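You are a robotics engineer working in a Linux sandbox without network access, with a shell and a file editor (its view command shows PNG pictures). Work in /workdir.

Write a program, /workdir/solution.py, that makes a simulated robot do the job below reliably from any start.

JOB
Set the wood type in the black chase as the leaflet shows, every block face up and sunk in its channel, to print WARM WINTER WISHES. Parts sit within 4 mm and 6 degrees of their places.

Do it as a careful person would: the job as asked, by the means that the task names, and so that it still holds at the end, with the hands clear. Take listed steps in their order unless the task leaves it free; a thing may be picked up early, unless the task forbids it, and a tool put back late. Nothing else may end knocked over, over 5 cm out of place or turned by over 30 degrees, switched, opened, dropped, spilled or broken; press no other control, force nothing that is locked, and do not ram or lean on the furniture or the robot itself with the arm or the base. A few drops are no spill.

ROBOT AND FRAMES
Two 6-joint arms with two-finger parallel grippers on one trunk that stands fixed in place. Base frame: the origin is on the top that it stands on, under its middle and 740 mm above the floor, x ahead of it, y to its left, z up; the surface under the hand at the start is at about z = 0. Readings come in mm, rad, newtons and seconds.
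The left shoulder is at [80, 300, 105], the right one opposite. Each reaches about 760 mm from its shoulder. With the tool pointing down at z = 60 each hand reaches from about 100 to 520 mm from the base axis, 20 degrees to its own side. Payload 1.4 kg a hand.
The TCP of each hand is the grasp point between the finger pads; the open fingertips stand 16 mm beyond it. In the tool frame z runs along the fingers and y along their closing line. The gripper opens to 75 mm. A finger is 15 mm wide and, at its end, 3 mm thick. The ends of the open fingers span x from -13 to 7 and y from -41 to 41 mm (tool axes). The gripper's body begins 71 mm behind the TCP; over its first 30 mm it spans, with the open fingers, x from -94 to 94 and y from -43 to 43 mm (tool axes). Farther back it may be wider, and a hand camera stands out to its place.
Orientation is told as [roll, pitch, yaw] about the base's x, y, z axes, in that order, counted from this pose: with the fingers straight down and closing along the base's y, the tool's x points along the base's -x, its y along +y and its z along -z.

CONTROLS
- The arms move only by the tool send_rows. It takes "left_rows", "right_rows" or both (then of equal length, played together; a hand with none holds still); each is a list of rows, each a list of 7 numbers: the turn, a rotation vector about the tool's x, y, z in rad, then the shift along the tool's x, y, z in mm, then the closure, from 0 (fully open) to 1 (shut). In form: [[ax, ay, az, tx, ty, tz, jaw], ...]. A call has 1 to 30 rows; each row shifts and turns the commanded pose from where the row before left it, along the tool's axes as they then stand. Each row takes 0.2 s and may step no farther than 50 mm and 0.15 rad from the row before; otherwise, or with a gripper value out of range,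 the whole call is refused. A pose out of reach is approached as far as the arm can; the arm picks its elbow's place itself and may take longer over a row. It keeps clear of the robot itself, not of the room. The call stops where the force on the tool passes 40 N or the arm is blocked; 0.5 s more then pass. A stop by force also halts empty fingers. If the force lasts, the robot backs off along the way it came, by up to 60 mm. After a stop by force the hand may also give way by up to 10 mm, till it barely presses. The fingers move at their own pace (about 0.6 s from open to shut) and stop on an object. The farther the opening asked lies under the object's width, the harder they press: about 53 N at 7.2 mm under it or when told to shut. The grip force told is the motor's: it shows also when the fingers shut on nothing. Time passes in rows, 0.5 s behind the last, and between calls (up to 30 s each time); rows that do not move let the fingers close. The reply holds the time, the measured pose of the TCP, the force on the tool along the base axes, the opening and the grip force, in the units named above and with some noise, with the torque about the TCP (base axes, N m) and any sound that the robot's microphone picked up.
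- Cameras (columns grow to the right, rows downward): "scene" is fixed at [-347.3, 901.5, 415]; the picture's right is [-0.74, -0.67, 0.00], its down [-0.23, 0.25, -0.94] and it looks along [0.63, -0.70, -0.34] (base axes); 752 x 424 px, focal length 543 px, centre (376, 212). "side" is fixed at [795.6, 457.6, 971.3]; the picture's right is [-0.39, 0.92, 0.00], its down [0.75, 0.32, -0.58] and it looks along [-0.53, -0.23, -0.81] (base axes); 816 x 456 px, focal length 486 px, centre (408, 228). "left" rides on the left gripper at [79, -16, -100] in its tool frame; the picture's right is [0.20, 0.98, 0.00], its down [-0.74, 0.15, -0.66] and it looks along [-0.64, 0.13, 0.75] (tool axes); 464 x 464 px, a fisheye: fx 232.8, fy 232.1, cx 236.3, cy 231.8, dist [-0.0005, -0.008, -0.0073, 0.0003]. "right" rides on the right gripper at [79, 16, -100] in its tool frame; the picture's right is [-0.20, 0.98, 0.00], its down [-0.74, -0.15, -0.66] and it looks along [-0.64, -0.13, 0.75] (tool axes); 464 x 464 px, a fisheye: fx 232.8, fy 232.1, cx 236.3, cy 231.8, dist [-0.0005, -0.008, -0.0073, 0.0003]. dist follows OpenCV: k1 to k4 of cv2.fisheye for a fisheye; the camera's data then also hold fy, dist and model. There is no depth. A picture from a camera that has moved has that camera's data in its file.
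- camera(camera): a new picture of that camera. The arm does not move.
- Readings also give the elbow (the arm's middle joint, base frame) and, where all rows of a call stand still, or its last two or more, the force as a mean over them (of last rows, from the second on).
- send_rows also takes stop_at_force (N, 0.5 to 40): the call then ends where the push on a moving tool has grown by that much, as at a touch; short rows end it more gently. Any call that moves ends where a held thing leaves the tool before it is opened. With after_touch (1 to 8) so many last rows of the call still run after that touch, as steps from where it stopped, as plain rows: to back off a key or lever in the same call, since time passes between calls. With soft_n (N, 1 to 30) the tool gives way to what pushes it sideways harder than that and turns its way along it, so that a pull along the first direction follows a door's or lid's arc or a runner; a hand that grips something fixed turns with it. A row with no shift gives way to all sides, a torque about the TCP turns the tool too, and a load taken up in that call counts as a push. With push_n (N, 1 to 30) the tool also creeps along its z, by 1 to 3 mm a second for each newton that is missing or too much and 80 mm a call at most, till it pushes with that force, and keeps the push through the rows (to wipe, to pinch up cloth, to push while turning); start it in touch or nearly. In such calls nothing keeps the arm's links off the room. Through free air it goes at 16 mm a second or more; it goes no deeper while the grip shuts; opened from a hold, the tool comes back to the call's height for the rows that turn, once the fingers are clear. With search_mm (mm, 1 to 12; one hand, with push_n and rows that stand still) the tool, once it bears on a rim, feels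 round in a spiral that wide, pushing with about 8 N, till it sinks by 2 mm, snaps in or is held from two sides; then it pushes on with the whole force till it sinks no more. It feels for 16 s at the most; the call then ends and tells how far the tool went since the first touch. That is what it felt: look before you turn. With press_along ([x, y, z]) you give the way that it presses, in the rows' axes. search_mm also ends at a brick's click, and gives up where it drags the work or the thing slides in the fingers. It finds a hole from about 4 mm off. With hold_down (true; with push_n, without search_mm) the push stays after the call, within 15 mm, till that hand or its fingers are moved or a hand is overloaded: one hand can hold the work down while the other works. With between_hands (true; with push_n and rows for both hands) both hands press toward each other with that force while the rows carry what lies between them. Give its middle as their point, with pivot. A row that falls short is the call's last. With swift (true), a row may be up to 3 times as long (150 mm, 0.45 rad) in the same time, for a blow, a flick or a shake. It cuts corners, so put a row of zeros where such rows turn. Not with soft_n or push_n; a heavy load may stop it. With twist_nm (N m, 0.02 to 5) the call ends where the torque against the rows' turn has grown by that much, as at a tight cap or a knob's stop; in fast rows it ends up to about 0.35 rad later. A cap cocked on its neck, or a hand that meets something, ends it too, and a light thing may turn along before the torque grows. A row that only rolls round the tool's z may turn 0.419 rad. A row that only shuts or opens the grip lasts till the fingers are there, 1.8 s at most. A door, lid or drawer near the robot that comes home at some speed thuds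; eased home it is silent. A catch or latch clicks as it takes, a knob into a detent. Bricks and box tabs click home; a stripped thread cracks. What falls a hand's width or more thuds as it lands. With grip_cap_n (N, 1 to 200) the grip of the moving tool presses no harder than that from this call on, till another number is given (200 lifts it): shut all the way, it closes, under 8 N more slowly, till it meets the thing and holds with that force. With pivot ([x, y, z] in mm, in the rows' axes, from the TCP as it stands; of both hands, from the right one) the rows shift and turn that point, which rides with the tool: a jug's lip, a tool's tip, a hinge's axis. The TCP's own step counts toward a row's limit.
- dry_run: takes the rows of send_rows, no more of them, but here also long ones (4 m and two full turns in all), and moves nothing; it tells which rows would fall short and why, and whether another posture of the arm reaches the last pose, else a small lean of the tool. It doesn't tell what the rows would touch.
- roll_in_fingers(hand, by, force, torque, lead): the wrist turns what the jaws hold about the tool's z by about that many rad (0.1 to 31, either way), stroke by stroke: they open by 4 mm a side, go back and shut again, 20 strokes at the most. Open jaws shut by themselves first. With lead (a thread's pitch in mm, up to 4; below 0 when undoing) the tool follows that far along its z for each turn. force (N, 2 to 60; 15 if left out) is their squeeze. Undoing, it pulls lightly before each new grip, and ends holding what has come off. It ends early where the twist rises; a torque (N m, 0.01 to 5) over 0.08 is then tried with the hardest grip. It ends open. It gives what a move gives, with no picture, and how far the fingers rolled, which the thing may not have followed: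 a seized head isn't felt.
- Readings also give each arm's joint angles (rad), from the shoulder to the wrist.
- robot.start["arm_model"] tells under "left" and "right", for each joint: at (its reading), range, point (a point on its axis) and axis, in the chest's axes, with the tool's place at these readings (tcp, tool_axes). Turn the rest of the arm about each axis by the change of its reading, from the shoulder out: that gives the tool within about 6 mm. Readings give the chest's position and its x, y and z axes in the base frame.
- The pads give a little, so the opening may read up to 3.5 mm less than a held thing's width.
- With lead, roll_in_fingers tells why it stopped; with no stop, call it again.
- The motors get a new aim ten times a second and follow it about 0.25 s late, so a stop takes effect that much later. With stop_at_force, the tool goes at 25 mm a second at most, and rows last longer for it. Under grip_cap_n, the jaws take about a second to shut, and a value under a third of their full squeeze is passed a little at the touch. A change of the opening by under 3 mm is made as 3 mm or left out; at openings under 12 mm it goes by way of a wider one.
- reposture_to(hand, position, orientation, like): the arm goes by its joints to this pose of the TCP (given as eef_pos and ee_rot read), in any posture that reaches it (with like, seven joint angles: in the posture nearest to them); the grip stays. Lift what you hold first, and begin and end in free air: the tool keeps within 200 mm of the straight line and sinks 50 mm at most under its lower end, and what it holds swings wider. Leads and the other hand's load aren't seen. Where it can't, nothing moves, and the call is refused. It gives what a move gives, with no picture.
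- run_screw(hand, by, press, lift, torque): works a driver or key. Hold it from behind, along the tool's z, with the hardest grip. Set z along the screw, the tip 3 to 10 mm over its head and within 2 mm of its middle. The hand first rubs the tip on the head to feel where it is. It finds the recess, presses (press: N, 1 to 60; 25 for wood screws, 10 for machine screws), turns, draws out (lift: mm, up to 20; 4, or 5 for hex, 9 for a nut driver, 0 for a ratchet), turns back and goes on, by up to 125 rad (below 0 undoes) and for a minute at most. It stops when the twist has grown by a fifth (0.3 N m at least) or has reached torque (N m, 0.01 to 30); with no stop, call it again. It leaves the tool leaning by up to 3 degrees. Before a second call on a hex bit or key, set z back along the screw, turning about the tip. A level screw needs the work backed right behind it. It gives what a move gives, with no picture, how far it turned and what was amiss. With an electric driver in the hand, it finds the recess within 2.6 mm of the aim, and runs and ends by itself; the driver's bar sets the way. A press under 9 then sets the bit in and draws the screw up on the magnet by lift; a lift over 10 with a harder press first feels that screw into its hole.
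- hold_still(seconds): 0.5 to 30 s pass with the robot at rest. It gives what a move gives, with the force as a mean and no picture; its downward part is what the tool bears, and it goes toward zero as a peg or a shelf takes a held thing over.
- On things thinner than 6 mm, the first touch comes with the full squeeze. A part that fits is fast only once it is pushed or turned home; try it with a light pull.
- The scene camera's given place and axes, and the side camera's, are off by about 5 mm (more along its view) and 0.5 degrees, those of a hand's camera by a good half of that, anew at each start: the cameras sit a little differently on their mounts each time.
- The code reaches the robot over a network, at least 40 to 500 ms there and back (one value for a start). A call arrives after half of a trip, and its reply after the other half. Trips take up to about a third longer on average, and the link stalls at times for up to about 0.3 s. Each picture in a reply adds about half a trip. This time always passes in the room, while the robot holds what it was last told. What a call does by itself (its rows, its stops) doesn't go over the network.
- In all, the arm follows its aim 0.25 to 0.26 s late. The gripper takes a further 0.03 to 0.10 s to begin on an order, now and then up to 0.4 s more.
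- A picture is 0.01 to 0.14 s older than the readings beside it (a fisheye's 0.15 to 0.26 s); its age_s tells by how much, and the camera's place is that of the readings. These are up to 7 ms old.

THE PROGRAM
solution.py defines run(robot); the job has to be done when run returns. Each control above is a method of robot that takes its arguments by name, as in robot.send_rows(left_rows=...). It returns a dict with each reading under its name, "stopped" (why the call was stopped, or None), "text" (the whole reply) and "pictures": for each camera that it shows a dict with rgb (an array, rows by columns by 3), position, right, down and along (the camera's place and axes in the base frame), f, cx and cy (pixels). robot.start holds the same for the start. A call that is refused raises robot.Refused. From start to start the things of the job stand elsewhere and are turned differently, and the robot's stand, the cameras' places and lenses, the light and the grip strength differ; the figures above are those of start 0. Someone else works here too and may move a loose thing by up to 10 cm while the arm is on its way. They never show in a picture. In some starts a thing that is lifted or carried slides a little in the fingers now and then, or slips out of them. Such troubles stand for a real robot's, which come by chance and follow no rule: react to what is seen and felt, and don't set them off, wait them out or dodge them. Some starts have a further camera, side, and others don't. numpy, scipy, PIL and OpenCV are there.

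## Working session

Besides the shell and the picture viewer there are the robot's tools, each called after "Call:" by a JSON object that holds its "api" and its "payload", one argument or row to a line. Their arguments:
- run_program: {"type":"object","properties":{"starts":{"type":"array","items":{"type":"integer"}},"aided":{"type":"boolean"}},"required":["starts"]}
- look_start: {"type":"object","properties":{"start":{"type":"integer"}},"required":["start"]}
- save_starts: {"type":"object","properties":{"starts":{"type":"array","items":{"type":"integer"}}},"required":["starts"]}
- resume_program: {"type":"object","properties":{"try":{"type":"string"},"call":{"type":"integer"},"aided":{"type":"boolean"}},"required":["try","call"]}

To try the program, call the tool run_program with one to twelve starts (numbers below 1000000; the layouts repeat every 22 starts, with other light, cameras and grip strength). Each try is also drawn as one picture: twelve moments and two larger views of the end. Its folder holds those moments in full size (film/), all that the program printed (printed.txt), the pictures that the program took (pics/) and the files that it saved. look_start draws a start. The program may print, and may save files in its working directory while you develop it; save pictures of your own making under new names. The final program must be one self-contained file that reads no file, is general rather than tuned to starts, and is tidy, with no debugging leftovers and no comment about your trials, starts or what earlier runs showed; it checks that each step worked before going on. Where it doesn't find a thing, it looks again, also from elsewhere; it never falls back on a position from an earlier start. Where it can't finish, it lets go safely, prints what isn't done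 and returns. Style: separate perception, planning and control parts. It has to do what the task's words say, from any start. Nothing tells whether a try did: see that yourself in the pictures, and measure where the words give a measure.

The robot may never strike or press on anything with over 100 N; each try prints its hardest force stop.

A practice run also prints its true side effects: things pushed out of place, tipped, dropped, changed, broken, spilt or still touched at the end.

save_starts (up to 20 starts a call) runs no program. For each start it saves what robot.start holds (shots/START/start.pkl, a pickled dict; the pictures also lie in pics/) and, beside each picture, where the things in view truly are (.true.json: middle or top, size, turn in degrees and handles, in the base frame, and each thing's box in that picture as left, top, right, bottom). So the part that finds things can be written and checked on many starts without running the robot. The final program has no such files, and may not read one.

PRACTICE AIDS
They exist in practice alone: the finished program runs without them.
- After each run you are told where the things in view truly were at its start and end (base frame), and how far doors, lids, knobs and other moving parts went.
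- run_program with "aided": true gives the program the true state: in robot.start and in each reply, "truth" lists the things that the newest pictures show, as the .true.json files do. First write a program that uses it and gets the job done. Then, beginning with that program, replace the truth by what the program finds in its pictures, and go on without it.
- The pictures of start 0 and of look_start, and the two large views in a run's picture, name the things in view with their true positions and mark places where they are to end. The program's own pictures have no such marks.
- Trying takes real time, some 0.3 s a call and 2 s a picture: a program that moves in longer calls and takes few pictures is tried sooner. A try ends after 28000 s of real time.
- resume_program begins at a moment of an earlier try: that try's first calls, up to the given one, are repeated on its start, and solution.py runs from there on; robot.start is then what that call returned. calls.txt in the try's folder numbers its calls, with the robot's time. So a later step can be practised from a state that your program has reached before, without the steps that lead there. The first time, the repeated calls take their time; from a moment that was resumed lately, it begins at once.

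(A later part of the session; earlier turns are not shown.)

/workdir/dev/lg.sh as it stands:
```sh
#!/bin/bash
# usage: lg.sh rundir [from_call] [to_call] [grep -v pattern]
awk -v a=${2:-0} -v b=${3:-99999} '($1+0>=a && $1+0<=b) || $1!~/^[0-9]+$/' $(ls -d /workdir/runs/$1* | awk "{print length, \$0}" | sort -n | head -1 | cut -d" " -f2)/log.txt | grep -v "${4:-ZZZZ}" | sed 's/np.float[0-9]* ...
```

```bash
cd /workdir/dev; for s in 69 34; do echo == $s; W=210 ./lg.sh 028_start$s 0 9999 "study\|TEXT\|sight\|stray\|calib\|block \|anchor\|chase\|SEARCH" | sed -n '/DROPPED/,$p' | grep -v " mv \| open" | grep -v "LOSE\|HUNT" | head -42; done
```

```text
== 69
 114 222.2 DROPPED I [ 324. -201. 60.]
 114 222.2 SETBACK <run_path>.Setback: sabotage
 129 240.0 FALLEN ('I', '(326.0 -213.6 14.2 | 71.5 -72.3 20.4)') cpu 2.5
 129 240.0 PLAN I of WINTER ('right', 'regrip', (16.4), '(326.0 -213.6 14.2 | 71.5 -72.3 20.4)', '->', '(409.9 -351.8 8.0 | 30.0 -90.0 0.0)', 'grip', '(15.5 0.0 -1.0 | 0.0 -90.0 0.0)')
 155 275.1 FALLEN ('I', '(324.9 -213.1 17.7 | 92.9 63.6 -177.2)') cpu 2.6
 155 275.1 PLAN I of WINTER ('right', 'regrip', (18.1), '(324.9 -213.1 17.7 | 92.9 63.6 -177.2)', '->', '(349.9 -350.9 8.0 | -60.0 90.0 0.0)', 'grip', '(-15.0 0.0 -4.5 | 0.0 -71.1 180.0)')
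 183 314.3 FALLEN ('I', '(323.5 -211.5 16.7 | -96.9 -69.4 5.4)') cpu 2.5
 183 314.3 PLAN I of WINTER ('right', 'regrip', (16.2), '(323.5 -211.5 16.7 | -96.9 -69.4 5.4)', '->', '(349.9 -350.9 8.0 | 180.0 -90.0 0.0)', 'grip', '(15.5 0.0 1.0 | -180.0 90.0 0.0)')
 207 344.6 FALLEN ('I', '(324.6 -212.2 17.8 | 90.8 62.9 180.0)') cpu 2.4
 207 344.6 PLAN I of WINTER ('right', 'regrip', (17.8), '(324.6 -212.2 17.8 | 90.8 62.9 180.0)', '->', '(349.9 -350.9 8.0 | -0.0 90.0 0.0)', 'grip', '(-19.1 3.6 1.0 | 18.9 90.0 0.0)')
 229 374.1 FALLEN ('I', '(325.0 -212.7 17.4 | -91.9 -64.6 2.6)') cpu 2.5
 229 374.1 PLAN I of WINTER ('right', 'regrip', (17.4), '(325.0 -212.7 17.4 | -91.9 -64.6 2.6)', '->', '(329.9 -350.6 8.0 | 0.0 -90.0 0.0)', 'grip', '(15.5 0.0 -2.6 | 0.0 -81.4 0.0)')
 257 412.7 FALLEN ('I', '(322.3 -212.2 17.1 | -96.1 -70.5 5.7)') cpu 2.4
 257 412.7 PLAN I of WINTER ('right', 'regrip', (16.2), '(322.3 -212.2 17.1 | -96.1 -70.5 5.7)', '->', '(349.9 -350.9 8.0 | 180.0 -90.0 0.0)', 'grip', '(16.4 0.0 -0.7 | 0.0 81.4 180.0)')
 281 443.3 FALLEN ('I', '(324.9 -212.4 17.6 | -90.8 -63.2 2.1)') cpu 2.4
 281 443.3 PLAN I of WINTER ('right', 'regrip', (18.2), '(324.9 -212.4 17.6 | -90.8 -63.2 2.1)', '->', '(349.9 -350.9 8.0 | -120.0 -90.0 0.0)', 'grip', '(15.0 0.0 -4.5 | 0.0 -71.1 0.0)')
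 309 482.6 FALLEN ('I', '(322.0 -210.7 17.0 | 96.6 69.6 -173.7)') cpu 2.4
 309 482.6 PLAN I of WINTER ('right', 'regrip', (16.1), '(322.0 -210.7 17.0 | 96.6 69.6 -173.7)', '->', '(349.9 -350.9 8.0 | -0.0 90.0 0.0)', 'grip', '(-15.5 0.0 1.0 | -0.0 90.0 0.0)')
 335 514.9 FALLEN ('I', '(324.5 -212.5 17.7 | 90.9 63.0 -179.2)') cpu 2.4
 335 514.9 PLAN I of WINTER ('right', 'regrip', (17.8), '(324.5 -212.5 17.7 | 90.9 63.0 -179.2)', '->', '(349.9 -350.9 8.0 | 180.0 90.0 0.0)', 'grip', '(-19.1 3.6 -1.0 | 161.1 -90.0 0.0)')
 357 548.3 FALLEN ('I', '(325.1 -212.4 18.0 | -89.5 -65.6 0.3)') cpu 2.4
 357 548.3 PLAN I of WINTER ('right', 'regrip', (17.7), '(325.1 -212.4 18.0 | -89.5 -65.6 0.3)', '->', '(349.9 -350.9 8.0 | 180.0 -90.0 0.0)', 'grip', '(17.1 0.0 -2.6 | 0.0 71.1 180.0)')
 385 584.1 FALLEN ('I', '(323.5 -211.1 17.1 | 89.2 71.9 -180.0)') cpu 2.4
 385 584.1 PLAN I of WINTER ('right', 'regrip', (15.5), '(323.5 -211.1 17.1 | 89.2 71.9 -180.0)', '->', '(349.9 -350.9 8.0 | 180.0 90.0 0.0)', 'grip', '(-15.5 0.0 -1.0 | 180.0 -90.0 0.0)')
 409 619.7 FALLEN ('I', '(324.5 -210.9 18.2 | -90.5 -65.3 0.0)') cpu 2.4
 409 619.7 PLAN I of WINTER ('right', 'regrip', (18.3), '(324.5 -210.9 18.2 | -90.5 -65.3 0.0)', '->', '(369.9 -351.2 8.0 | 180.0 -90.0 0.0)', 'grip', '(17.1 0.0 -4.4 | 0.0 61.4 180.0)')
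 437 656.7 FALLEN ('I', '(322.8 -209.3 16.6 | -89.9 -69.5 -4.7)') cpu 2.5
 437 656.7 PLAN I of WINTER ('right', 'regrip', (17.0), '(322.8 -209.3 16.6 | -89.9 -69.5 -4.7)', '->', '(329.9 -350.6 8.0 | 180.0 -90.0 0.0)', 'grip', '(15.5 0.0 2.6 | 180.0 81.4 0.0)')
 463 690.1 FALLEN ('I', '(324.8 -212.6 17.5 | -91.8 -63.9 1.1)') cpu 2.3
 463 690.1 PLAN I of WINTER ('right', 'regrip', (17.8), '(324.8 -212.6 17.5 | -91.8 -63.9 1.1)', '->', '(369.9 -351.2 8.0 | 180.0 -90.0 0.0)', 'grip', '(19.1 -3.6 1.0 | -161.1 90.0 0.0)')
 485 719.2 FALLEN ('I', '(324.8 -212.7 17.5 | -89.8 -63.8 -0.3)') cpu 2.7
 485 719.2 PLAN I of WINTER ('right', 'regrip', (17.8), '(324.8 -212.7 17.5 | -89.8 -63.8 -0.3)', '->', '(369.9 -351.2 8.0 | 0.0 -90.0 0.0)', 'grip', '(19.1 -3.6 -1.0 | -18.9 -90.0 0.0)')
 507 753.2 FALLEN ('I', '(324.9 -211.2 17.5 | -91.2 -64.2 2.1)') cpu 2.7
 507 753.2 PLAN I of WINTER ('right', 'regrip', (18.6), '(324.9 -211.2 17.5 | -91.2 -64.2 2.1)', '->', '(369.9 -351.2 8.0 | 0.0 -90.0 0.0)', 'grip', '(15.6 -1.9 -1.0 | -9.7 -90.0 0.0)')
 538 802.8 FALLEN ('I', '(369.3 -352.0 8.0 | -1.4 90.0 0.0)') cpu 2.3
 538 802.8 PLAN I of WINTER ('right', 'regrip', (1.2), '(369.3 -352.0 8.0 | -1.4 90.0 0.0)', '->', '(289.6 -370.0 13.8 | 0.0 25.8 30.0)', 'grip', '(-15.5 -1.0 0.0 | 90.0 0.0 90.0)')
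 567 844.5 FALLEN ('I', '(295.8 -363.3 8.0 | -30.0 90.0 0.0)') cpu 2.6
 567 844.5 PLAN I of WINTER ('right', 'regrip', (0.9), '(295.8 -363.3 8.0 | -30.0 90.0 0.0)', '->', '(289.6 -370.0 13.8 | 0.0 25.8 30.0)', 'grip', '(-15.5 -1.0 0.0 | 90.0 0.0 90.0)')
 587 875.6 PLAN I of WINTER ('right', 'set', (1.2), '(285.3 -373.3 11.5 | 0.0 0.0 29.1)', '->', '(325.9 -216.9 15.2 | 0.0 0.0 -89.2)', 'grip', '(2.6 0.0 15.0 | 180.0 -8.6 180.0)')
 601 893.6 held I True (-0.9 -0.2 0.2 | -0.0 -0.3 0.1) nominal (-0.6 -0.2 0.4 | -0.0 -0.3 0.1)
 612 907.4 SET I of WINTER (-6.3 0.0 0.0 | 0.0 0.0 0.0)
 612 907.4 PLAN N of WINTER ('right', 'regrip', (8.6), '(134.8 -271.1 11.5 | 0.0 0.0 164.0)', '->', '(329.6 -370.6 11.5 | 0.0 0.0 -105.0)', 'grip', '(-6.2 0.0 13.5 | 180.0 -28.6 0.0)')
== 34
 106 192.9 DROPPED I [333. -4. 60.]
 106 192.9 SETBACK <run_path>.Setback: sabotage
 122 218.6 FALLEN ('I', '(333.0 -6.8 17.0 | -98.1 -69.4 11.1)') cpu 2.5
 122 218.6 PLAN I of WINTER ('left', 'regrip', (17.4), '(333.0 -6.8 17.0 | -98.1 -69.4 11.1)', '->', '(269.3 -141.4 8.0 | -105.0 -90.0 0.0)', 'grip', '(17.1 0.0 2.6 | 180.0 -71.1 180.0)')
 146 262.9 FALLEN ('I', '(333.0 -7.7 17.0 | -79.3 68.6 -167.6)') cpu 2.5
 146 262.9 PLAN I of WINTER ('left', 'regrip', (17.4), '(333.0 -7.7 17.0 | -79.3 68.6 -167.6)', '->', '(269.3 -141.4 8.0 | 30.0 90.0 0.0)', 'grip', '(-17.1 0.0 -2.6 | 0.0 71.1 0.0)')
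 174 309.1 FALLEN ('I', '(333.0 -7.7 17.0 | 79.7 -69.3 13.2)') cpu 2.6
 174 309.1 PLAN I of WINTER ('left', 'regrip', (17.3), '(333.0 -7.7 17.0 | 79.7 -69.3 13.2)', '->', '(269.3 -141.4 8.0 | 150.0 -90.0 0.0)', 'grip', '(17.1 0.0 -2.6 | 0.0 71.1 180.0)')
 198 351.0 FALLEN ('I', '(333.1 -7.8 17.4 | 82.2 -66.6 8.4)') cpu 2.4
 198 351.0 PLAN I of WINTER ('left', 'regrip', (18.2), '(333.1 -7.8 17.4 | 82.2 -66.6 8.4)', '->', '(329.3 -139.6 8.0 | 165.0 -90.0 0.0)', 'grip', '(17.1 0.0 -4.4 | 0.0 61.4 180.0)')
 220 391.1 FALLEN ('I', '(333.4 -8.1 16.3 | -75.7 65.1 -163.5)') cpu 2.4
 220 391.1 PLAN I of WINTER ('left', 'regrip', (18.7), '(333.4 -8.1 16.3 | -75.7 65.1 -163.5)', '->', '(329.3 -139.6 8.0 | 15.0 90.0 0.0)', 'grip', '(-17.1 0.0 -4.4 | 0.0 61.4 0.0)')
 244 433.2 FALLEN ('I', '(332.7 -7.8 17.2 | -78.5 68.3 -167.2)') cpu 2.5
 244 433.2 PLAN I of WINTER ('right', 'regrip', (18.0), '(332.7 -7.8 17.2 | -78.5 68.3 -167.2)', '->', '(329.3 -139.6 8.0 | -165.0 90.0 0.0)', 'grip', '(-17.1 0.0 4.4 | 180.0 -61.4 0.0)')
 281 494.2 FALLEN ('I', '(329.3 -138.6 8.0 | 165.0 -90.0 0.0)') cpu 2.4
 281 494.2 PLAN I of WINTER ('right', 'regrip', (1.7), '(329.3 -138.6 8.0 | 165.0 -90.0 0.0)', '->', '(434.7 -316.5 13.8 | 0.0 -25.8 135.0)', 'grip', '(15.5 -1.0 0.0 | -90.0 0.0 90.0)')
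 310 544.9 FALLEN ('I', '(448.1 -333.5 8.0 | 134.8 -90.0 0.0)') cpu 2.2
 310 544.9 PLAN I of WINTER ('right', 'regrip', (0.8), '(448.1 -333.5 8.0 | 134.8 -90.0 0.0)', '->', '(434.7 -316.5 13.8 | 0.0 -25.8 135.0)', 'grip', '(15.5 -1.0 0.0 | -90.0 0.0 90.0)')
 339 594.4 FALLEN ('I', '(449.1 -332.3 8.0 | 134.6 -90.0 0.0)') cpu 2.2
 339 594.4 PLAN I of WINTER ('right', 'regrip', (0.8), '(449.1 -332.3 8.0 | 134.6 -90.0 0.0)', '->', '(434.7 -316.5 13.8 | 0.0 -25.8 135.0)', 'grip', '(15.5 -1.0 0.0 | -90.0 0.0 90.0)')
 368 643.6 FALLEN ('I', '(448.7 -332.4 8.0 | 45.7 90.0 0.0)') cpu 2.1
 368 643.6 PLAN I of WINTER ('right', 'regrip', (0.8), '(448.7 -332.4 8.0 | 45.7 90.0 0.0)', '->', '(434.7 -316.5 13.8 | -0.0 25.8 -45.0)', 'grip', '(-15.5 1.0 0.0 | -90.0 0.0 -90.0)')
 397 692.7 FALLEN ('I', '(442.4 -324.7 8.0 | 134.8 -90.0 0.0)') cpu 2.2
 397 692.7 PLAN I of WINTER ('right', 'regrip', (0.8), '(442.4 -324.7 8.0 | 134.8 -90.0 0.0)', '->', '(434.7 -316.5 13.8 | 0.0 -25.8 135.0)', 'grip', '(15.5 -1.0 0.0 | -90.0 0.0 90.0)')
 428 744.0 FALLEN ('I', '(449.8 -331.3 8.0 | 46.5 90.0 0.0)') cpu 2.1
 428 744.0 PLAN I of WINTER ('right', 'regrip', (0.8), '(449.8 -331.3 8.0 | 46.5 90.0 0.0)', '->', '(434.7 -316.5 13.8 | -0.0 25.8 -45.0)', 'grip', '(-15.5 1.0 0.0 | -90.0 0.0 -90.0)')
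 457 793.2 FALLEN ('I', '(447.6 -333.0 8.0 | 45.8 90.0 0.0)') cpu 2.5
 457 793.2 PLAN I of WINTER ('right', 'regrip', (0.8), '(447.6 -333.0 8.0 | 45.8 90.0 0.0)', '->', '(434.7 -316.5 13.8 | -0.0 25.8 -45.0)', 'grip', '(-15.5 1.0 0.0 | -90.0 0.0 -90.0)')
 486 843.4 FALLEN ('I', '(447.4 -332.1 8.0 | 135.5 -90.0 0.0)') cpu 2.4
 486 843.4 PLAN I of WINTER ('right', 'regrip', (0.8), '(447.4 -332.1 8.0 | 135.5 -90.0 0.0)', '->', '(434.7 -316.5 13.8 | 0.0 -25.8 135.0)', 'grip', '(15.5 -1.0 0.0 | -90.0 0.0 90.0)')
 519 897.2 FALLEN ('I', '(442.0 -325.8 8.0 | 45.6 90.0 0.0)') cpu 2.3
 519 897.2 PLAN I of WINTER ('right', 'regrip', (0.8), '(442.0 -325.8 8.0 | 45.6 90.0 0.0)', '->', '(434.7 -316.5 13.8 | -0.0 25.8 -45.0)', 'grip', '(-15.5 1.0 0.0 | -90.0 0.0 -90.0)')
 548 947.4 FALLEN ('I', '(443.1 -325.2 8.0 | 134.6 -90.0 0.0)') cpu 2.4
 548 947.4 PLAN I of WINTER ('right', 'regrip', (0.8), '(443.1 -325.2 8.0 | 134.6 -90.0 0.0)', '->', '(434.7 -316.5 13.8 | 0.0 -25.8 135.0)', 'grip', '(15.5 -1.0 0.0 | -90.0 0.0 90.0)')
 577 997.5 FALLEN ('I', '(449.9 -332.1 8.0 | 134.7 -90.0 0.0)') cpu 2.4
 577 997.5 PLAN I of WINTER ('right', 'regrip', (0.8), '(449.9 -332.1 8.0 | 134.7 -90.0 0.0)', '->', '(434.7 -316.5 13.8 | 0.0 -25.8 135.0)', 'grip', '(15.5 -1.0 0.0 | -90.0 0.0 90.0)')
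 608 1049.4 FALLEN ('I', '(449.4 -332.2 8.0 | 134.0 -90.0 0.0)') cpu 2.4
 608 1049.4 PLAN I of WINTER ('right', 'regrip', (0.8), '(449.4 -332.2 8.0 | 134.0 -90.0 0.0)', '->', '(434.7 -316.5 13.8 | 0.0 -25.8 135.0)', 'grip', '(15.5 -1.0 0.0 | -90.0 0.0 90.0)')
 639 1101.3 FALLEN ('I', '(449.7 -332.1 8.0 | 46.0 90.0 0.0)') cpu 2.5
 639 1101.3 PLAN I of WINTER ('right', 'regrip', (0.8), '(449.7 -332.1 8.0 | 46.0 90.0 0.0)', '->', '(434.7 -316.5 13.8 | -0.0 25.8 -45.0)', 'grip', '(-15.5 1.0 0.0 | -90.0 0.0 -90.0)')
 658 1135.4 END cpu 127 pics 97 rss 325
```

```bash
cd /workdir/dev; for s in 69 34; do echo == $s; W=210 ./lg.sh 028_start$s 0 9999 "study\|TEXT\|sight\|stray\|calib\|block \|anchor\|chase\|SEARCH" | sed -n '/DROPPED/,$p' | grep -B2 "open 0 " | grep -v "^--" | cut -c1-100| paste - - - | head -16 | sed 's/  */ /g' | cut -c1-250; done;  for s in 61 41; do echo == $s; W=210 ./lg.sh 028_start$s 0 9999 "study\|TEXT\|sight\|stray\|calib\|block \|anchor\|chase\|SEARCH" | sed -n '/DROPPED/,$p' | grep  "PLAN" | cut -c1-200; done
```

```text
== 69
 137 254.8 mv r 1 [ 333. -210. 40.] err [3.2 1. 2.9] [ 0 -5 -10 0 -2 -1] F [1.8, 0.9, 6.6] w 51.3 T	 139 256.5 mv r 1 [ 332. -210. 40.] err [3.8 1.1 3.4] [ 1 -10 -7 -6 -5 6] F [-0.4, -0.3, 5.6] w 51.3	 140 257.9 open 0 0.0
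 165 291.5 mv r 1 [ 334. -219. 45.] err [ 4.6 -3.9 6.6] [-16 -16 -12 7 3 -5] F [1.5, -3.8, 7.6] w 51	 167 293.2 mv r 1 [ 334. -219. 45.] err [ 5.5 -4.6 8. ] [-19 -21 -13 6 4 -5] F [3.3, -4.1, 9.2] w 51	 168 294.6 open 0 0.0
 189 324.4 mv r 3 [ 330. -210. 42.] err [ 1.2 -0.3 2.6] [-2 -5 -6 4 -2 3] F [4.8, 1.0, 2.3] w 52.0 T	 191 326.1 mv r 1 [ 330. -210. 42.] err [ 1.4 -0.2 3. ] [-2 -5 -7 5 -2 2] F [1.8, -0.4, 3.8] w 51.7 	 192 327.5 open 0 0.0
 212 353.9 mv r 3 [ 334. -211. 56.] err [ 1.1 -0.1 0.6] [ 0 4 -7 4 -3 -1] F [-0.1, -0.4, 2.0] w 55.8	 213 355.5 mv r 4 [ 331. -211. 36.] err [0.5 0.2 0. ] [ 0 1 -2 -1 0 3] F [0.9, 0.0, 2.1] w 55.8 T	 214 356.9 open 0 0.0
 239 390.2 mv r 1 [ 333. -216. 44.] err [ 2.7 -1.1 5.2] [ -3 -13 -11 7 -2 3] F [-0.2, -3.1, 5.8] w 5	 241 392.0 mv r 1 [ 333. -216. 44.] err [ 3.1 -1.4 6.3] [ -4 -14 -13 9 -3 -2] F [3.0, -0.4, 6.6] w 5	 242 393.2 open 0 0.0
 263 422.6 mv r 3 [ 329. -213. 42.] err [ 1.5 -0.9 1.7] [-3 0 -8 5 -3 4] F [2.2, 0.3, 4.6] w 52.0 T	 265 424.3 mv r 1 [ 329. -213. 42.] err [ 1.8 -0.8 2.3] [ -3 -1 -10 7 -3 0] F [4.7, 0.3, 6.3] w 52.0	 266 425.7 open 0 0.0
 291 459.4 mv r 1 [ 333. -218. 45.] err [ 3.1 -3.1 6.9] [-12 -23 -5 4 1 1] F [0.0, -2.9, 6.0] w 51.7	 293 461.1 mv r 1 [ 333. -218. 45.] err [ 3.6 -3.6 8.3] [-14 -27 -6 4 2 -4] F [0.4, -2.5, 5.6] w 52.	 294 462.4 open 0 0.0
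 317 494.3 mv r 1 [ 329. -208. 42.] err [1.9 0.9 3.1] [ 1 -6 -8 3 -1 2] F [1.0, -0.6, 5.3] w 51.7 T	 319 496.0 mv r 1 [ 329. -208. 42.] err [2.5 1.1 3.9] [ 0 -7 -11 5 0 0] F [2.3, 0.2, 5.5] w 51.7 T	 320 497.4 open 0 0.0
 340 526.2 mv r 3 [ 332. -213. 55.] err [-0.7 0.2 -0.7] [ 0 -2 6 -4 3 6] F [-0.1, -0.7, 1.3] w 55.1 	 341 527.8 mv r 4 [ 330. -214. 36.] err [-0.3 -1. -0.1] [-2 -1 1 0 -2 -5] F [0.3, 0.7, 4.0] w 55.1 T	 342 529.1 open 0 0.0
 367 561.8 mv r 1 [ 334. -217. 44.] err [ 3. -3.7 3.6] [-12 -6 -10 6 -5 5] F [4.7, -2.2, 6.4] w 51.7	 369 563.5 mv r 1 [ 334. -217. 44.] err [ 3.5 -4.2 4.3] [-14 -7 -12 8 -6 0] F [3.7, -2.6, 5.9] w 51.	 370 564.9 open 0 0.0
 391 597.0 mv r 3 [ 330. -212. 41.] err [ 1.3 -0.1 1.7] [-1 0 -7 6 1 3] F [3.6, 0.3, 6.1] w 51.3 T	 393 598.8 mv r 1 [ 329. -212. 41.] err [ 1.6 -0.1 2.4] [-2 -4 -7 5 1 3] F [3.9, -0.6, 5.0] w 51.7 T	 394 600.2 open 0 0.0
 419 633.6 mv r 1 [ 333. -218. 45.] err [ 1.8 -4.7 3.4] [-13 -11 -3 4 -9 2] F [-2.9, -1.8, 1.5] w 51	 421 635.3 mv r 1 [ 333. -217. 44.] err [ 2. -5.3 3.7] [-13 -13 -3 4 -11 3] F [0.3, -3.4, 5.0] w 51.	 422 636.8 open 0 0.0
 445 669.1 mv r 1 [ 329. -208. 43.] err [ 1.2 -0.5 4.2] [ 0 -8 -8 9 -7 0] F [4.2, 1.9, 2.7] w 51.3 T	 447 670.9 mv r 1 [ 329. -207. 42.] err [ 1.3 -0.3 5. ] [ 1 -12 -6 8 -6 -2] F [4.4, 2.4, 6.7] w 51.3	 448 672.4 open 0 0.0
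 468 699.3 mv r 3 [ 332. -211. 57.] err [-0.1 0.4 1. ] [ 0 -2 -2 2 1 1] F [-0.6, 0.7, 1.9] w 54.7 	 469 700.9 mv r 4 [ 330. -210. 38.] err [0.4 1. 1.3] [ 2 0 -5 5 1 -6] F [-0.7, -0.5, 1.7] w 54.7 T	 470 702.3 open 0 0.0
 490 730.8 mv r 3 [ 332. -214. 56.] err [-0.5 0.1 0.1] [ 0 -1 1 1 2 -3] F [-0.3, 0.4, 1.7] w 55.8 	 491 732.4 mv r 4 [ 329. -213. 36.] err [-1. 0.5 -0.7] [ 2 -3 6 -4 0 3] F [-2.4, -0.9, 1.8] w 55.8 T	 492 733.7 open 0 0.0
 513 767.7 mv r 4 [ 331. -212. 40.] err [0.8 0.1 1.9] [-1 -1 -7 7 2 2] F [3.5, -0.8, 5.1] w 54.1 T	 515 769.5 mv r 1 [ 331. -212. 40.] err [ 1. -0.4 2.4] [-2 -2 -8 7 1 -4] F [3.2, -0.5, 5.5] w 54.1 T	 516 771.1 open 0 32.6
== 34
 129 234.8 mv l 3 [343. 3. 54.] err [-0.5 0.1 -1. ] [-1 -1 6 -4 0 4] F [1.2, -0.5, 2.0] w 52.1 	 130 236.4 mv l 3 [339. -3. 43.] err [-0. -0.2 1.9] [ 0 -1 -5 6 -1 -1] F [-0.9, 2.1, 1.6] w 52.1 T	 131 238.0 open 0 0.0
 156 280.4 mv l 1 [341. -4. 44.] err [ 2.9 -0.3 3.5] [ 3 -3 -11 5 1 8] F [5.2, -2.2, 1.9] w 52.1 T	 158 282.5 mv l 1 [340. -4. 43.] err [ 2.6 -0.9 3.7] [ 2 -5 -8 0 1 -2] F [-0.1, 0.8, 2.0] w 52.1 T	 159 284.1 open 0 0.0
 180 322.5 mv l 3 [339. -3. 43.] err [0.5 0.7 2. ] [ 3 -3 -3 5 -1 0] F [2.1, 0.7, 2.8] w 51.8 T	 182 324.6 mv l 1 [339. -3. 43.] err [0.6 1.1 2.6] [ 3 -5 -3 6 1 -2] F [0.4, 0.9, 3.9] w 51.8 T	 183 326.2 open 0 0.0
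 203 362.6 mv l 3 [346. 7. 57.] err [0.6 0.6 1.6] [ 3 -2 -2 3 -2 0] F [-0.8, 0.1, 1.7] w 52.1 	 204 364.4 mv l 4 [340. -2. 44.] err [0.7 0.4 1.7] [ 2 -6 3 -4 0 -7] F [-3.7, 4.1, 1.1] w 51.8 T	 205 366.0 open 0 0.0
 226 404.6 mv l 4 [342. -1. 44.] err [1.5 0.6 1.6] [ 3 0 -7 7 -1 9] F [1.7, 1.0, 4.2] w 51.8 T	 228 406.6 mv l 1 [341. -1. 44.] err [2. 0.5 2.3] [ 4 1 -11 9 0 3] F [1.4, 1.5, 3.0] w 51.8 T	 229 408.0 open 0 0.0
 256 456.6 mv r 1 [341. -12. 45.] err [ 3.4 -1.5 5.5] [ -5 -6 -15 12 -7 0] F [2.9, 0.4, 5.9] w 51.5 	 258 458.7 mv r 1 [341. -12. 45.] err [ 4.1 -1.8 6.6] [ -7 -8 -17 14 -9 1] F [3.8, -0.2, 6.4] w 51.5	 259 460.0 open 0 32.5
 286 507.4 mv r 3 [ 330. -138. 38.] err [ 0.6 -0.2 0.2] [ 0 -1 0 -1 -3 -5] F [0.4, 0.2, 1.5] w 40.6 	 287 509.0 mv r 3 [ 330. -138. 23.] err [ 0.3 -0.8 -0.1] [ 0 1 1 1 -4 -5] F [-0.1, 0.9, 1.5] w 40.6 	 288 510.5 open 0 22.4
 315 557.0 mv r 4 [ 449. -333. 39.] err [ 0.6 -0.6 0.6] [ 0 0 -3 1 -2 1] F [0.1, 0.6, 1.2] w 40.9 	 316 558.5 mv r 3 [ 449. -333. 24.] err [ 0.4 -0.7 0.5] [-1 -1 -1 0 -2 1] F [0.2, 0.4, 2.2] w 40.9 T	 317 559.9 open 0 22.4
 344 606.4 mv r 4 [ 451. -330. 38.] err [ 1.1 1.2 -0.4] [ 3 3 -3 -2 -1 0] F [1.1, -1.1, 0.6] w 40.9 	 345 608.0 mv r 3 [ 451. -332. 24.] err [ 0.8 -0.9 0.7] [-3 -2 0 -3 1 -1] F [0.0, -0.1, 0.9] w 40.9 	 346 609.3 open 0 22.4
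 373 655.6 mv r 4 [ 450. -332. 38.] err [0.4 0.1 0.5] [ 1 -4 4 -4 -2 -2] F [-1.1, 0.2, 1.3] w 40.9 	 374 657.1 mv r 3 [ 450. -332. 23.] err [ 0.4 0.2 -0.2] [ 1 3 -5 3 -2 -1] F [0.1, 0.4, 2.7] w 40.9 T	 375 658.5 open 0 22.4
 403 706.1 mv r 3 [ 443. -325. 21.] err [-0.6 -1.2 -2.2] [-3 5 1 -1 -1 2] F [-5.3, 0.5, -0.4] w 40.9	 405 708.2 mv r 1 [ 443. -323. 23.] err [ 0.1 0.4 -1.2] [ 1 5 -2 2 1 -5] F [-0.5, 0.0, -1.8] w 40.9 	 406 709.5 open 0 22.4
 433 755.8 mv r 4 [ 451. -332. 40.] err [ 0.8 -1. 1.8] [-1 -2 -5 2 -4 2] F [0.3, 0.5, 1.5] w 40.9 	 434 757.4 mv r 3 [ 451. -331. 24.] err [ 0.1 -0.5 0.7] [-1 -3 1 -1 0 0] F [0.4, 0.1, 1.2] w 40.9 T	 435 758.7 open 0 22.4
 462 805.7 mv r 4 [ 449. -332. 36.] err [ 0.2 0.6 -1.7] [ 2 4 0 -2 -1 -2] F [-1.7, -0.7, 0.4] w 40.9	 463 807.2 mv r 3 [ 449. -334. 24.] err [ 0.5 -1.4 0.7] [-3 0 -3 2 -1 -1] F [0.7, -0.3, 2.6] w 40.9 	 464 808.6 open 0 22.4
 494 859.3 mv r 1 [ 446. -330. 22.] err [-1.8 0.9 -2. ] [2 6 0 5 1 3] F [5.7, 0.3, 0.3] w 40.9 T	 496 861.4 mv r 1 [ 449. -333. 23.] err [ 0. -1.3 -2.2] [-3 6 0 -1 0 -5] F [-1.5, 0.3, -1.5] w 40.9 	 497 862.8 open 0 22.4
 524 909.3 mv r 3 [ 444. -325. 39.] err [1.4 0.6 0.7] [ 2 1 -5 1 0 -3] F [0.4, -0.7, 1.9] w 40.9 	 525 910.8 mv r 3 [ 443. -326. 22.] err [ 0.7 -1.2 -1.1] [-2 3 -1 -3 -2 0] F [0.4, -0.6, 1.8] w 40.9	 526 912.2 open 0 22.4
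 553 959.6 mv r 3 [ 443. -325. 36.] err [-0.4 -0.9 -2.5] [-3 7 -1 1 0 1] F [-0.9, 0.3, 1.0] w 40.9 	 554 961.2 mv r 3 [ 444. -324. 23.] err [ 0.6 1. -0.4] [ 2 7 -9 7 0 3] F [0.8, -0.6, 1.9] w 40.9 T	 555 962.5 open 0 22.4
== 61
 123 217.5 PLAN I of WINTER ('right', 'regrip', (14.3), '(335.8 -6.7 11.7 | 89.3 -90.0 0.0)', '->', '(388.0 -166.3 8.0 | -30.0 -90.0 0.0)', 'grip', '(15.5 0.0 -1.0 | 0.0 -90.0 0.0)')
 150 261.1 PLAN I of WINTER ('right', 'regrip', (14.3), '(335.6 -6.8 11.7 | 91.1 90.0 0.0)', '->', '(388.0 -166.3 8.0 | -150.0 90.0 0.0)', 'grip', '(-15.5 0.0 -1.0 | 180.0 -90.0 0.0)')
 175 302.1 PLAN I of WINTER ('left', 'regrip', (14.6), '(335.6 -6.6 11.7 | 91.5 90.0 0.0)', '->', '(135.6 -26.7 8.0 | -0.0 90.0 0.0)', 'grip', '(-15.5 0.0 1.0 | -0.0 90.0 0.0)')
 204 347.3 PLAN I of WINTER ('right', 'regrip', (14.3), '(335.7 -5.4 11.7 | -91.9 -90.0 0.0)', '->', '(388.0 -166.3 8.0 | 105.0 -90.0 0.0)', 'grip', '(15.5 0.0 1.0 | -180.0 90.0 0.0)')
 231 392.6 PLAN I of WINTER ('left', 'regrip', (14.6), '(335.8 -6.7 11.7 | 89.6 -90.0 0.0)', '->', '(135.6 -26.7 8.0 | 180.0 -90.0 0.0)', 'grip', '(15.5 0.0 1.0 | -180.0 90.0 0.0)')
 260 437.9 PLAN I of WINTER ('right', 'regrip', (14.3), '(335.9 -5.4 11.7 | -86.8 90.0 0.0)', '->', '(388.0 -166.3 8.0 | -120.0 90.0 0.0)', 'grip', '(-15.5 0.0 1.0 | -0.0 90.0 0.0)')
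 293 489.6 PLAN I of WINTER ('right', 'regrip', (1.6), '(390.6 -168.9 8.0 | 60.5 90.0 0.0)', '->', '(517.4 -276.0 13.8 | 0.0 25.8 -30.0)', 'grip', '(-15.5 1.0 0.0 | -90.0 0.0 -90.0)')
 322 536.0 PLAN I of WINTER ('right', 'regrip', (2.0), '(526.5 -283.9 8.0 | 31.4 90.0 0.0)', '->', '(517.4 -276.0 13.8 | -0.0 25.8 -45.0)', 'grip', '(-17.1 -2.6 0.0 | -90.0 0.0 -71.1)')
 351 588.8 PLAN I of WINTER ('right', 'regrip', (2.0), '(524.0 -280.9 8.0 | 136.8 -90.0 0.0)', '->', '(517.4 -276.0 13.8 | 0.0 -25.8 135.0)', 'grip', '(17.1 2.6 0.0 | -90.0 0.0 108.9)')
 380 641.3 PLAN I of WINTER ('right', 'regrip', (2.1), '(522.7 -282.2 8.0 | 135.3 -90.0 0.0)', '->', '(517.4 -276.0 13.8 | 0.0 -25.8 135.0)', 'grip', '(17.1 2.6 0.0 | -90.0 0.0 108.9)')
 409 694.6 PLAN I of WINTER ('right', 'regrip', (2.1), '(522.5 -283.7 8.0 | 46.0 90.0 0.0)', '->', '(517.4 -276.0 13.8 | -0.0 25.8 -45.0)', 'grip', '(-17.1 -2.6 0.0 | -90.0 0.0 -71.1)')
 442 751.8 PLAN I of WINTER ('right', 'regrip', (2.0), '(521.8 -282.7 8.0 | 44.8 90.0 0.0)', '->', '(517.4 -276.0 13.8 | -0.0 25.8 -45.0)', 'grip', '(-17.1 -2.6 0.0 | -90.0 0.0 -71.1)')
 473 806.0 PLAN I of WINTER ('right', 'regrip', (2.0), '(522.2 -282.3 8.0 | 135.5 -90.0 0.0)', '->', '(517.4 -276.0 13.8 | 0.0 -25.8 135.0)', 'grip', '(17.1 2.6 0.0 | -90.0 0.0 108.9)')
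 504 860.5 PLAN I of WINTER ('right', 'regrip', (2.1), '(521.5 -280.2 8.0 | 134.0 -90.0 0.0)', '->', '(517.4 -276.0 13.8 | 0.0 -25.8 135.0)', 'grip', '(17.1 2.6 0.0 | -90.0 0.0 108.9)')
 533 914.2 PLAN I of WINTER ('right', 'regrip', (2.1), '(522.5 -283.1 8.0 | 45.1 90.0 0.0)', '->', '(517.4 -276.0 13.8 | -0.0 25.8 -45.0)', 'grip', '(-17.1 -2.6 0.0 | -90.0 0.0 -71.1)')
 553 953.0 PLAN I of WINTER ('right', 'set', (2.2), '(512.5 -271.5 11.5 | 0.0 0.0 135.1)', '->', '(335.4 -17.5 15.2 | 0.0 0.0 -90.7)', 'grip', '(0.7 0.0 15.9 | 180.0 8.6 0.0)')
 587 999.7 PLAN N of WINTER ('right', 'regrip', (12.3), '(142.0 -303.0 11.5 | 0.0 0.0 -128.1)', '->', '(388.0 -166.3 11.5 | 0.0 0.0 180.0)', 'grip', '(-1.7 4.5 14.5 | -169.7 -18.6 -93.3)')
 611 1032.2 PLAN N of WINTER ('right', 'set', (0.2), '(387.0 -166.4 11.5 | 0.0 0.0 179.9)', '->', '(334.9 7.4 15.2 | 0.0 0.0 -90.7)', 'grip', '(-1.0 0.0 15.0 | 180.0 0.0 0.0)')
== 41
 126 208.6 PLAN I of WINTER ('right', 'regrip', (17.7), '(342.3 -61.3 16.3 | -93.0 69.9 -175.4)', '->', '(205.7 -213.5 8.0 | 75.0 90.0 0.0)', 'grip', '(-15.0 0.0 4.5 | 180.0 71.1 180.0)')
 161 261.7 PLAN I of WINTER ('right', 'regrip', (2.4), '(204.5 -211.9 8.0 | 71.8 90.0 0.0)', '->', '(342.2 -495.2 13.8 | 0.0 25.8 -75.0)', 'grip', '(-15.5 1.0 0.0 | -90.0 0.0 -90.0)')
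 190 308.8 PLAN I of WINTER ('right', 'regrip', (0.7), '(345.4 -503.5 8.0 | 105.1 -90.0 0.0)', '->', '(342.2 -495.2 13.8 | 0.0 -25.8 75.0)', 'grip', '(15.5 -1.0 0.0 | -90.0 0.0 90.0)')
 219 359.5 PLAN I of WINTER ('right', 'regrip', (0.7), '(339.1 -501.9 8.0 | -106.2 -90.0 0.0)', '->', '(342.2 -495.2 13.8 | 0.0 -25.8 -150.0)', 'grip', '(15.5 1.0 0.0 | 90.0 0.0 -90.0)')
 250 410.4 PLAN I of WINTER ('right', 'regrip', (0.8), '(360.4 -485.2 8.0 | 29.2 -90.0 0.0)', '->', '(342.2 -495.2 13.8 | 0.0 -25.8 75.0)', 'grip', '(15.5 -1.0 0.0 | -90.0 0.0 90.0)')
 279 461.0 PLAN I of WINTER ('right', 'regrip', (0.7), '(340.9 -505.1 8.0 | -104.8 -90.0 0.0)', '->', '(342.2 -495.2 13.8 | 0.0 -25.8 -150.0)', 'grip', '(15.5 1.0 0.0 | 90.0 0.0 -90.0)')
 308 509.7 PLAN I of WINTER ('right', 'regrip', (0.1), '(337.4 -498.1 11.5 | -180.0 0.0 -152.4)', '->', '(341.9 -515.2 20.3 | -115.8 0.0 -180.0)', 'grip', '(-1.0 0.0 -15.0 | 0.0 0.0 0.0)')
 337 557.4 PLAN I of WINTER ('right', 'regrip', (0.1), '(341.1 -504.7 17.0 | 90.0 0.0 4.5)', '->', '(341.9 -515.2 17.8 | 25.8 0.0 0.0)', 'grip', '(1.0 19.0 0.0 | -90.0 0.0 -180.0)')
 357 591.3 PLAN I of WINTER ('right', 'set', (1.2), '(343.3 -513.9 11.5 | 0.0 0.0 1.1)', '->', '(343.9 -66.9 15.2 | 0.0 0.0 90.5)', 'grip', '(-0.7 0.0 15.9 | 180.0 8.6 180.0)')
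 382 623.2 PLAN N of WINTER ('right', 'set', (0.2), '(392.1 -289.2 11.5 | 0.0 0.0 -144.8)', '->', '(345.5 -42.2 15.2 | 0.0 0.0 -89.8)', 'grip', '(-1.0 0.0 15.0 | 180.0 0.0 0.0)')
 385 627.2 PLAN N of WINTER ('right', 'set', (1.1), '(420.6 -330.7 11.5 | 0.0 0.0 -141.4)', '->', '(345.5 -42.2 15.2 | 0.0 0.0 -89.8)', 'grip', '(-1.0 0.0 15.0 | 180.0 0.0 0.0)')
```

```bash
cd /workdir/dev; for s in 70; do echo == $s; W=210 ./lg.sh 028_start$s 0 9999 "study\|TEXT\|sight\|stray\|calib\|block \|anchor\|chase\|SEARCH" | sed -n '/DROPPED/,$p' | grep -v "HUNT" | sed -n '1,200p' | grep -v " mv \| open" | head -30; done; W=210 ./lg.sh 028_start70 0 9999 "study\|TEXT\|sight\|stray\|calib\|block \|anchor\|chase\|SEARCH" | grep -B14 -A22 -m1 "no free way"
```

```text
== 70
 97 164.5 DROPPED I [329. -8. 58.]
 97 164.5 SETBACK <run_path>.Setback: sabotage
 99 167.1 LOSE I (329.1 -7.8 57.7 | -0.1 48.0 90.3)
 112 186.6 FALLEN ('I', '(329.2 4.3 11.7 | -87.7 -90.0 0.0)') cpu 2.7
 112 186.6 PLAN I of WINTER ('right', 'regrip', (2.3), '(329.2 4.3 11.7 | -87.7 -90.0 0.0)', '->', '(128.4 152.0 13.8 | 0.0 -25.8 -120.0)', 'grip', '(15.5 1.0 0.0 | 90.0 0.0 -90.0)')
 131 220.3 LOSE I (128.0 154.4 11.5 | 0.0 0.0 -119.8)
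 143 236.6 FALLEN ('I', '(130.1 161.3 8.0 | -119.6 -90.0 0.0)') cpu 2.5
 143 236.6 PLAN I of WINTER ('left', 'regrip', (3.4), '(130.1 161.3 8.0 | -119.6 -90.0 0.0)', '->', '(67.8 133.9 13.8 | 0.0 -25.8 165.0)', 'grip', '(15.5 1.0 0.0 | 90.0 0.0 -90.0)')
 154 257.9 SETBACK <run_path>.Blocked: no free way leads there
 168 304.6 LOSE I (131.4 160.4 8.5 | 109.4 -89.8 130.8)
 180 324.8 FALLEN ('I', '(129.3 157.1 8.0 | -120.5 -90.0 0.0)') cpu 2.3
 180 324.8 PLAN I of WINTER ('right', 'regrip', (2.8), '(129.3 157.1 8.0 | -120.5 -90.0 0.0)', '->', '(128.4 152.0 13.8 | 0.0 -25.8 -120.0)', 'grip', '(15.5 1.0 0.0 | 90.0 0.0 -90.0)')
 199 360.1 LOSE I (128.7 155.7 11.5 | 0.0 0.0 -119.8)
 211 376.4 FALLEN ('I', '(129.5 155.9 8.0 | -120.2 -90.0 0.0)') cpu 2.5
 211 376.4 PLAN I of WINTER ('right', 'regrip', (2.7), '(129.5 155.9 8.0 | -120.2 -90.0 0.0)', '->', '(128.4 152.0 13.8 | 0.0 -25.8 -120.0)', 'grip', '(15.5 1.0 0.0 | 90.0 0.0 -90.0)')
 228 404.7 LOSE I (128.5 154.9 11.5 | 0.0 0.0 -119.9)
 240 420.8 FALLEN ('I', '(113.5 148.7 8.0 | -69.7 90.0 0.0)') cpu 2.4
 240 420.8 PLAN I of WINTER ('right', 'regrip', (1.1), '(113.5 148.7 8.0 | -69.7 90.0 0.0)', '->', '(128.4 152.0 13.8 | 0.0 25.8 60.0)', 'grip', '(-15.5 -1.0 0.0 | 90.0 0.0 90.0)')
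 257 448.0 LOSE I (128.7 155.5 11.5 | 0.0 0.0 60.2)
 269 464.2 FALLEN ('I', '(118.1 144.6 8.0 | -103.5 -90.0 0.0)') cpu 2.5
 269 464.2 PLAN I of WINTER ('right', 'regrip', (1.1), '(118.1 144.6 8.0 | -103.5 -90.0 0.0)', '->', '(128.4 152.0 13.8 | 0.0 -25.8 -120.0)', 'grip', '(15.5 1.0 0.0 | 90.0 0.0 -90.0)')
 286 491.7 LOSE I (128.0 155.0 11.5 | 0.0 0.0 -119.8)
 298 507.8 FALLEN ('I', '(121.9 146.7 8.0 | -73.2 90.0 0.0)') cpu 2.0
 298 507.8 PLAN I of WINTER ('right', 'regrip', (1.1), '(121.9 146.7 8.0 | -73.2 90.0 0.0)', '->', '(128.4 152.0 13.8 | 0.0 25.8 60.0)', 'grip', '(-15.5 -1.0 0.0 | 90.0 0.0 90.0)')
 315 535.1 LOSE I (128.2 154.8 11.5 | 0.0 0.0 60.1)
 327 551.3 FALLEN ('I', '(116.2 144.4 8.0 | -127.3 -90.0 0.0)') cpu 2.4
 327 551.3 PLAN I of WINTER ('right', 'regrip', (2.8), '(116.2 144.4 8.0 | -127.3 -90.0 0.0)', '->', '(128.4 152.0 13.8 | 0.0 -25.8 -120.0)', 'grip', '(15.5 1.0 0.0 | 90.0 0.0 -90.0)')
 346 580.8 LOSE I (128.4 155.9 11.5 | 0.0 0.0 -119.6)
 358 597.2 FALLEN ('I', '(119.5 151.2 8.0 | -70.2 90.0 0.0)') cpu 2.3
 358 597.2 PLAN I of WINTER ('right', 'regrip', (1.1), '(119.5 151.2 8.0 | -70.2 90.0 0.0)', '->', '(128.4 152.0 13.8 | 0.0 25.8 60.0)', 'grip', '(-15.5 -1.0 0.0 | 90.0 0.0 90.0)')
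 131 220.3 HUNT [128. 152. 22.] missing I
 133 224.1 mv r 11 [190. 154. 99.] err [-0.9 0.8 0.3] [ 3 2 -5 2 -1 -2] F [-2.0, -4.5, -1.8] w 75.0 
 136 228.6 mv r 13 [218. 113. 86.] err [-1.1 -0.7 -2.9] [ 1 -2 14 -10 3 1] F [0.1, 1.3, -0.6] w 75.0 
 139 232.1 mv r 8 [198. 128. 91.] err [-0.7 -1.2 -1. ] [ 0 2 -1 7 1 -3] F [-2.5, -4.9, -2.4] w 75.0 
 142 236.6 mv r 13 [199. 178. 111.] err [0.6 2.2 1.9] [ 0 1 -5 -6 0 -4] F [0.6, 3.0, 0.5] w 75.0 
 143 236.6 FALLEN ('I', '(130.1 161.3 8.0 | -119.6 -90.0 0.0)') cpu 2.5
 143 236.6 PLAN I of WINTER ('left', 'regrip', (3.4), '(130.1 161.3 8.0 | -119.6 -90.0 0.0)', '->', '(67.8 133.9 13.8 | 0.0 -25.8 165.0)', 'grip', '(15.5 1.0 0.0 | 90.0 0.0 -90.0)')
 145 246.5 mv r 19 [ 201. -359. 87.] err [ 0.6 -3.3 1.4] [ -4 -5 -2 -2 -13 -9] F [1.9, 1.4, 1.3] w 75.0 
 147 249.9 mv l 10 [130. 160. 56.] err [-0.6 -0.6 0.3] [ 2 -4 2 -2 -7 1] F [3.2, -1.3, 1.3] w 75.0 
 148 251.2 open 41.0 41.0
 150 253.1 mv l 4 [130. 161. 38.] err [-1.2 -0.1 0.4] [-1 -6 3 1 -4 -4] F [-0.7, 1.3, 1.2] w 41.0 
 151 254.6 mv l 3 [130. 161. 23.] err [-1. 0. -0.1] [ 0 1 1 1 -5 1] F [-1.5, 0.0, 1.4] w 41.0 T
 152 255.8 open 0 22.3
 154 257.9 mv l 6 [130. 162. 64.] err [-0.6 1.3 0.2] [-1 -3 1 5 3 -1] F [-0.8, 2.4, -3.7] w 22.3 
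 154 257.9 SETBACK <run_path>.Blocked: no free way leads there
 155 264.6 mv l 2 [131. 161. 64.] err [ 0.9 -0.8 0.7] [ 1 -2 -2 -2 1 0] F [-0.1, -0.2, -3.1] w 22.3 T
 157 272.9 mv l 2 [131. 161. 65.] err [ 0.3 -0.4 0.3] [ 0 1 -2 0 1 -3] F [-0.4, -0.5, -1.3] w 22.3 T
 159 281.3 mv l 2 [131. 161. 65.] err [ 0.2 -0.1 0.2] [ 0 -1 0 0 1 0] F [-0.8, -0.3, -0.6] w 22.3 T
 161 289.2 mv l 2 [131. 161. 65.] err [ 0.1 -0.1 0.2] [ 0 0 -1 1 0 0] F [-0.2, -0.9, -1.1] w 22.3 T
 163 297.3 mv l 2 [132. 161. 65.] err [ 0.2 -0.1 0.2] [ 1 1 -1 1 0 1] F [-0.2, -1.4, -0.2] w 22.3 T
 165 300.3 mv l 6 [132. 160. 24.] err [-0.1 -0.4 0.4] [-4 2 -3 2 2 0] F [0.2, 0.7, 1.6] w 22.3 T
 166 301.6 open 35.0 35.3
 167 303.3 mv l 5 [131. 161. 55.] err [-0.3 0.4 -0.7] [ 0 -1 4 -3 0 0] F [-0.4, -0.1, -3.1] w 35.3 T
 168 304.6 open 75.0 75.0
 168 304.6 LOSE I (131.4 160.4 8.5 | 109.4 -89.8 130.8)
 168 304.6 open 75.0 75.0
 168 304.6 HUNT [128. 152. 22.] missing I
 170 307.9 mv l 8 [185. 140. 96.] err [ 2.6 -1.3 1.9] [-1 -1 -5 -7 7 3] F [-0.6, -0.9, -0.5] w 75.0 
 173 313.2 mv l 17 [269. 167. 110.] err [-0.3 -1.6 -0.3] [-4 7 -4 2 -3 2] F [-2.3, 1.1, -1.1] w 75.0 
 176 320.3 mv l 26 [218. 178. 95.] err [1. 0.7 0.7] [ 0 -5 2 -3 8 -1] F [2.2, -1.0, 1.0] w 75.0 
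 179 324.8 mv l 13 [138. 93. 100.] err [-0. -2.3 -0.9] [ 3 13 -5 -4 -7 3] F [0.9, -0.1, -1.2] w 75.0 
 180 324.8 FALLEN ('I', '(129.3 157.1 8.0 | -120.5 -90.0 0.0)') cpu 2.3
 180 324.8 PLAN I of WINTER ('right', 'regrip', (2.8), '(129.3 157.1 8.0 | -120.5 -90.0 0.0)', '->', '(128.4 152.0 13.8 | 0.0 -25.8 -120.0)', 'grip', '(15.5 1.0 0.0 | 90.0 0.0 -90.0)')
 182 334.6 mv l 21 [198. 355. 86.] err [-0.8 0. -1.1] [-2 6 2 0 3 -2] F [-2.2, -0.7, -1.9] w 75.0 
 184 339.7 mv r 19 [129. 154. 56.] err [-1.1 -2.6 -0.1] [ -1 -12 21 -6 5 4] F [-1.7, -6.4, -1.3] w 75.0 
 185 341.0 open 41.0 41.0
 187 342.9 mv r 4 [129. 156. 38.] err [-1.3 -0.9 0.4] [ 2 -6 9 -3 1 3] F [-0.2, -0.4, 1.8] w 41.0 
```

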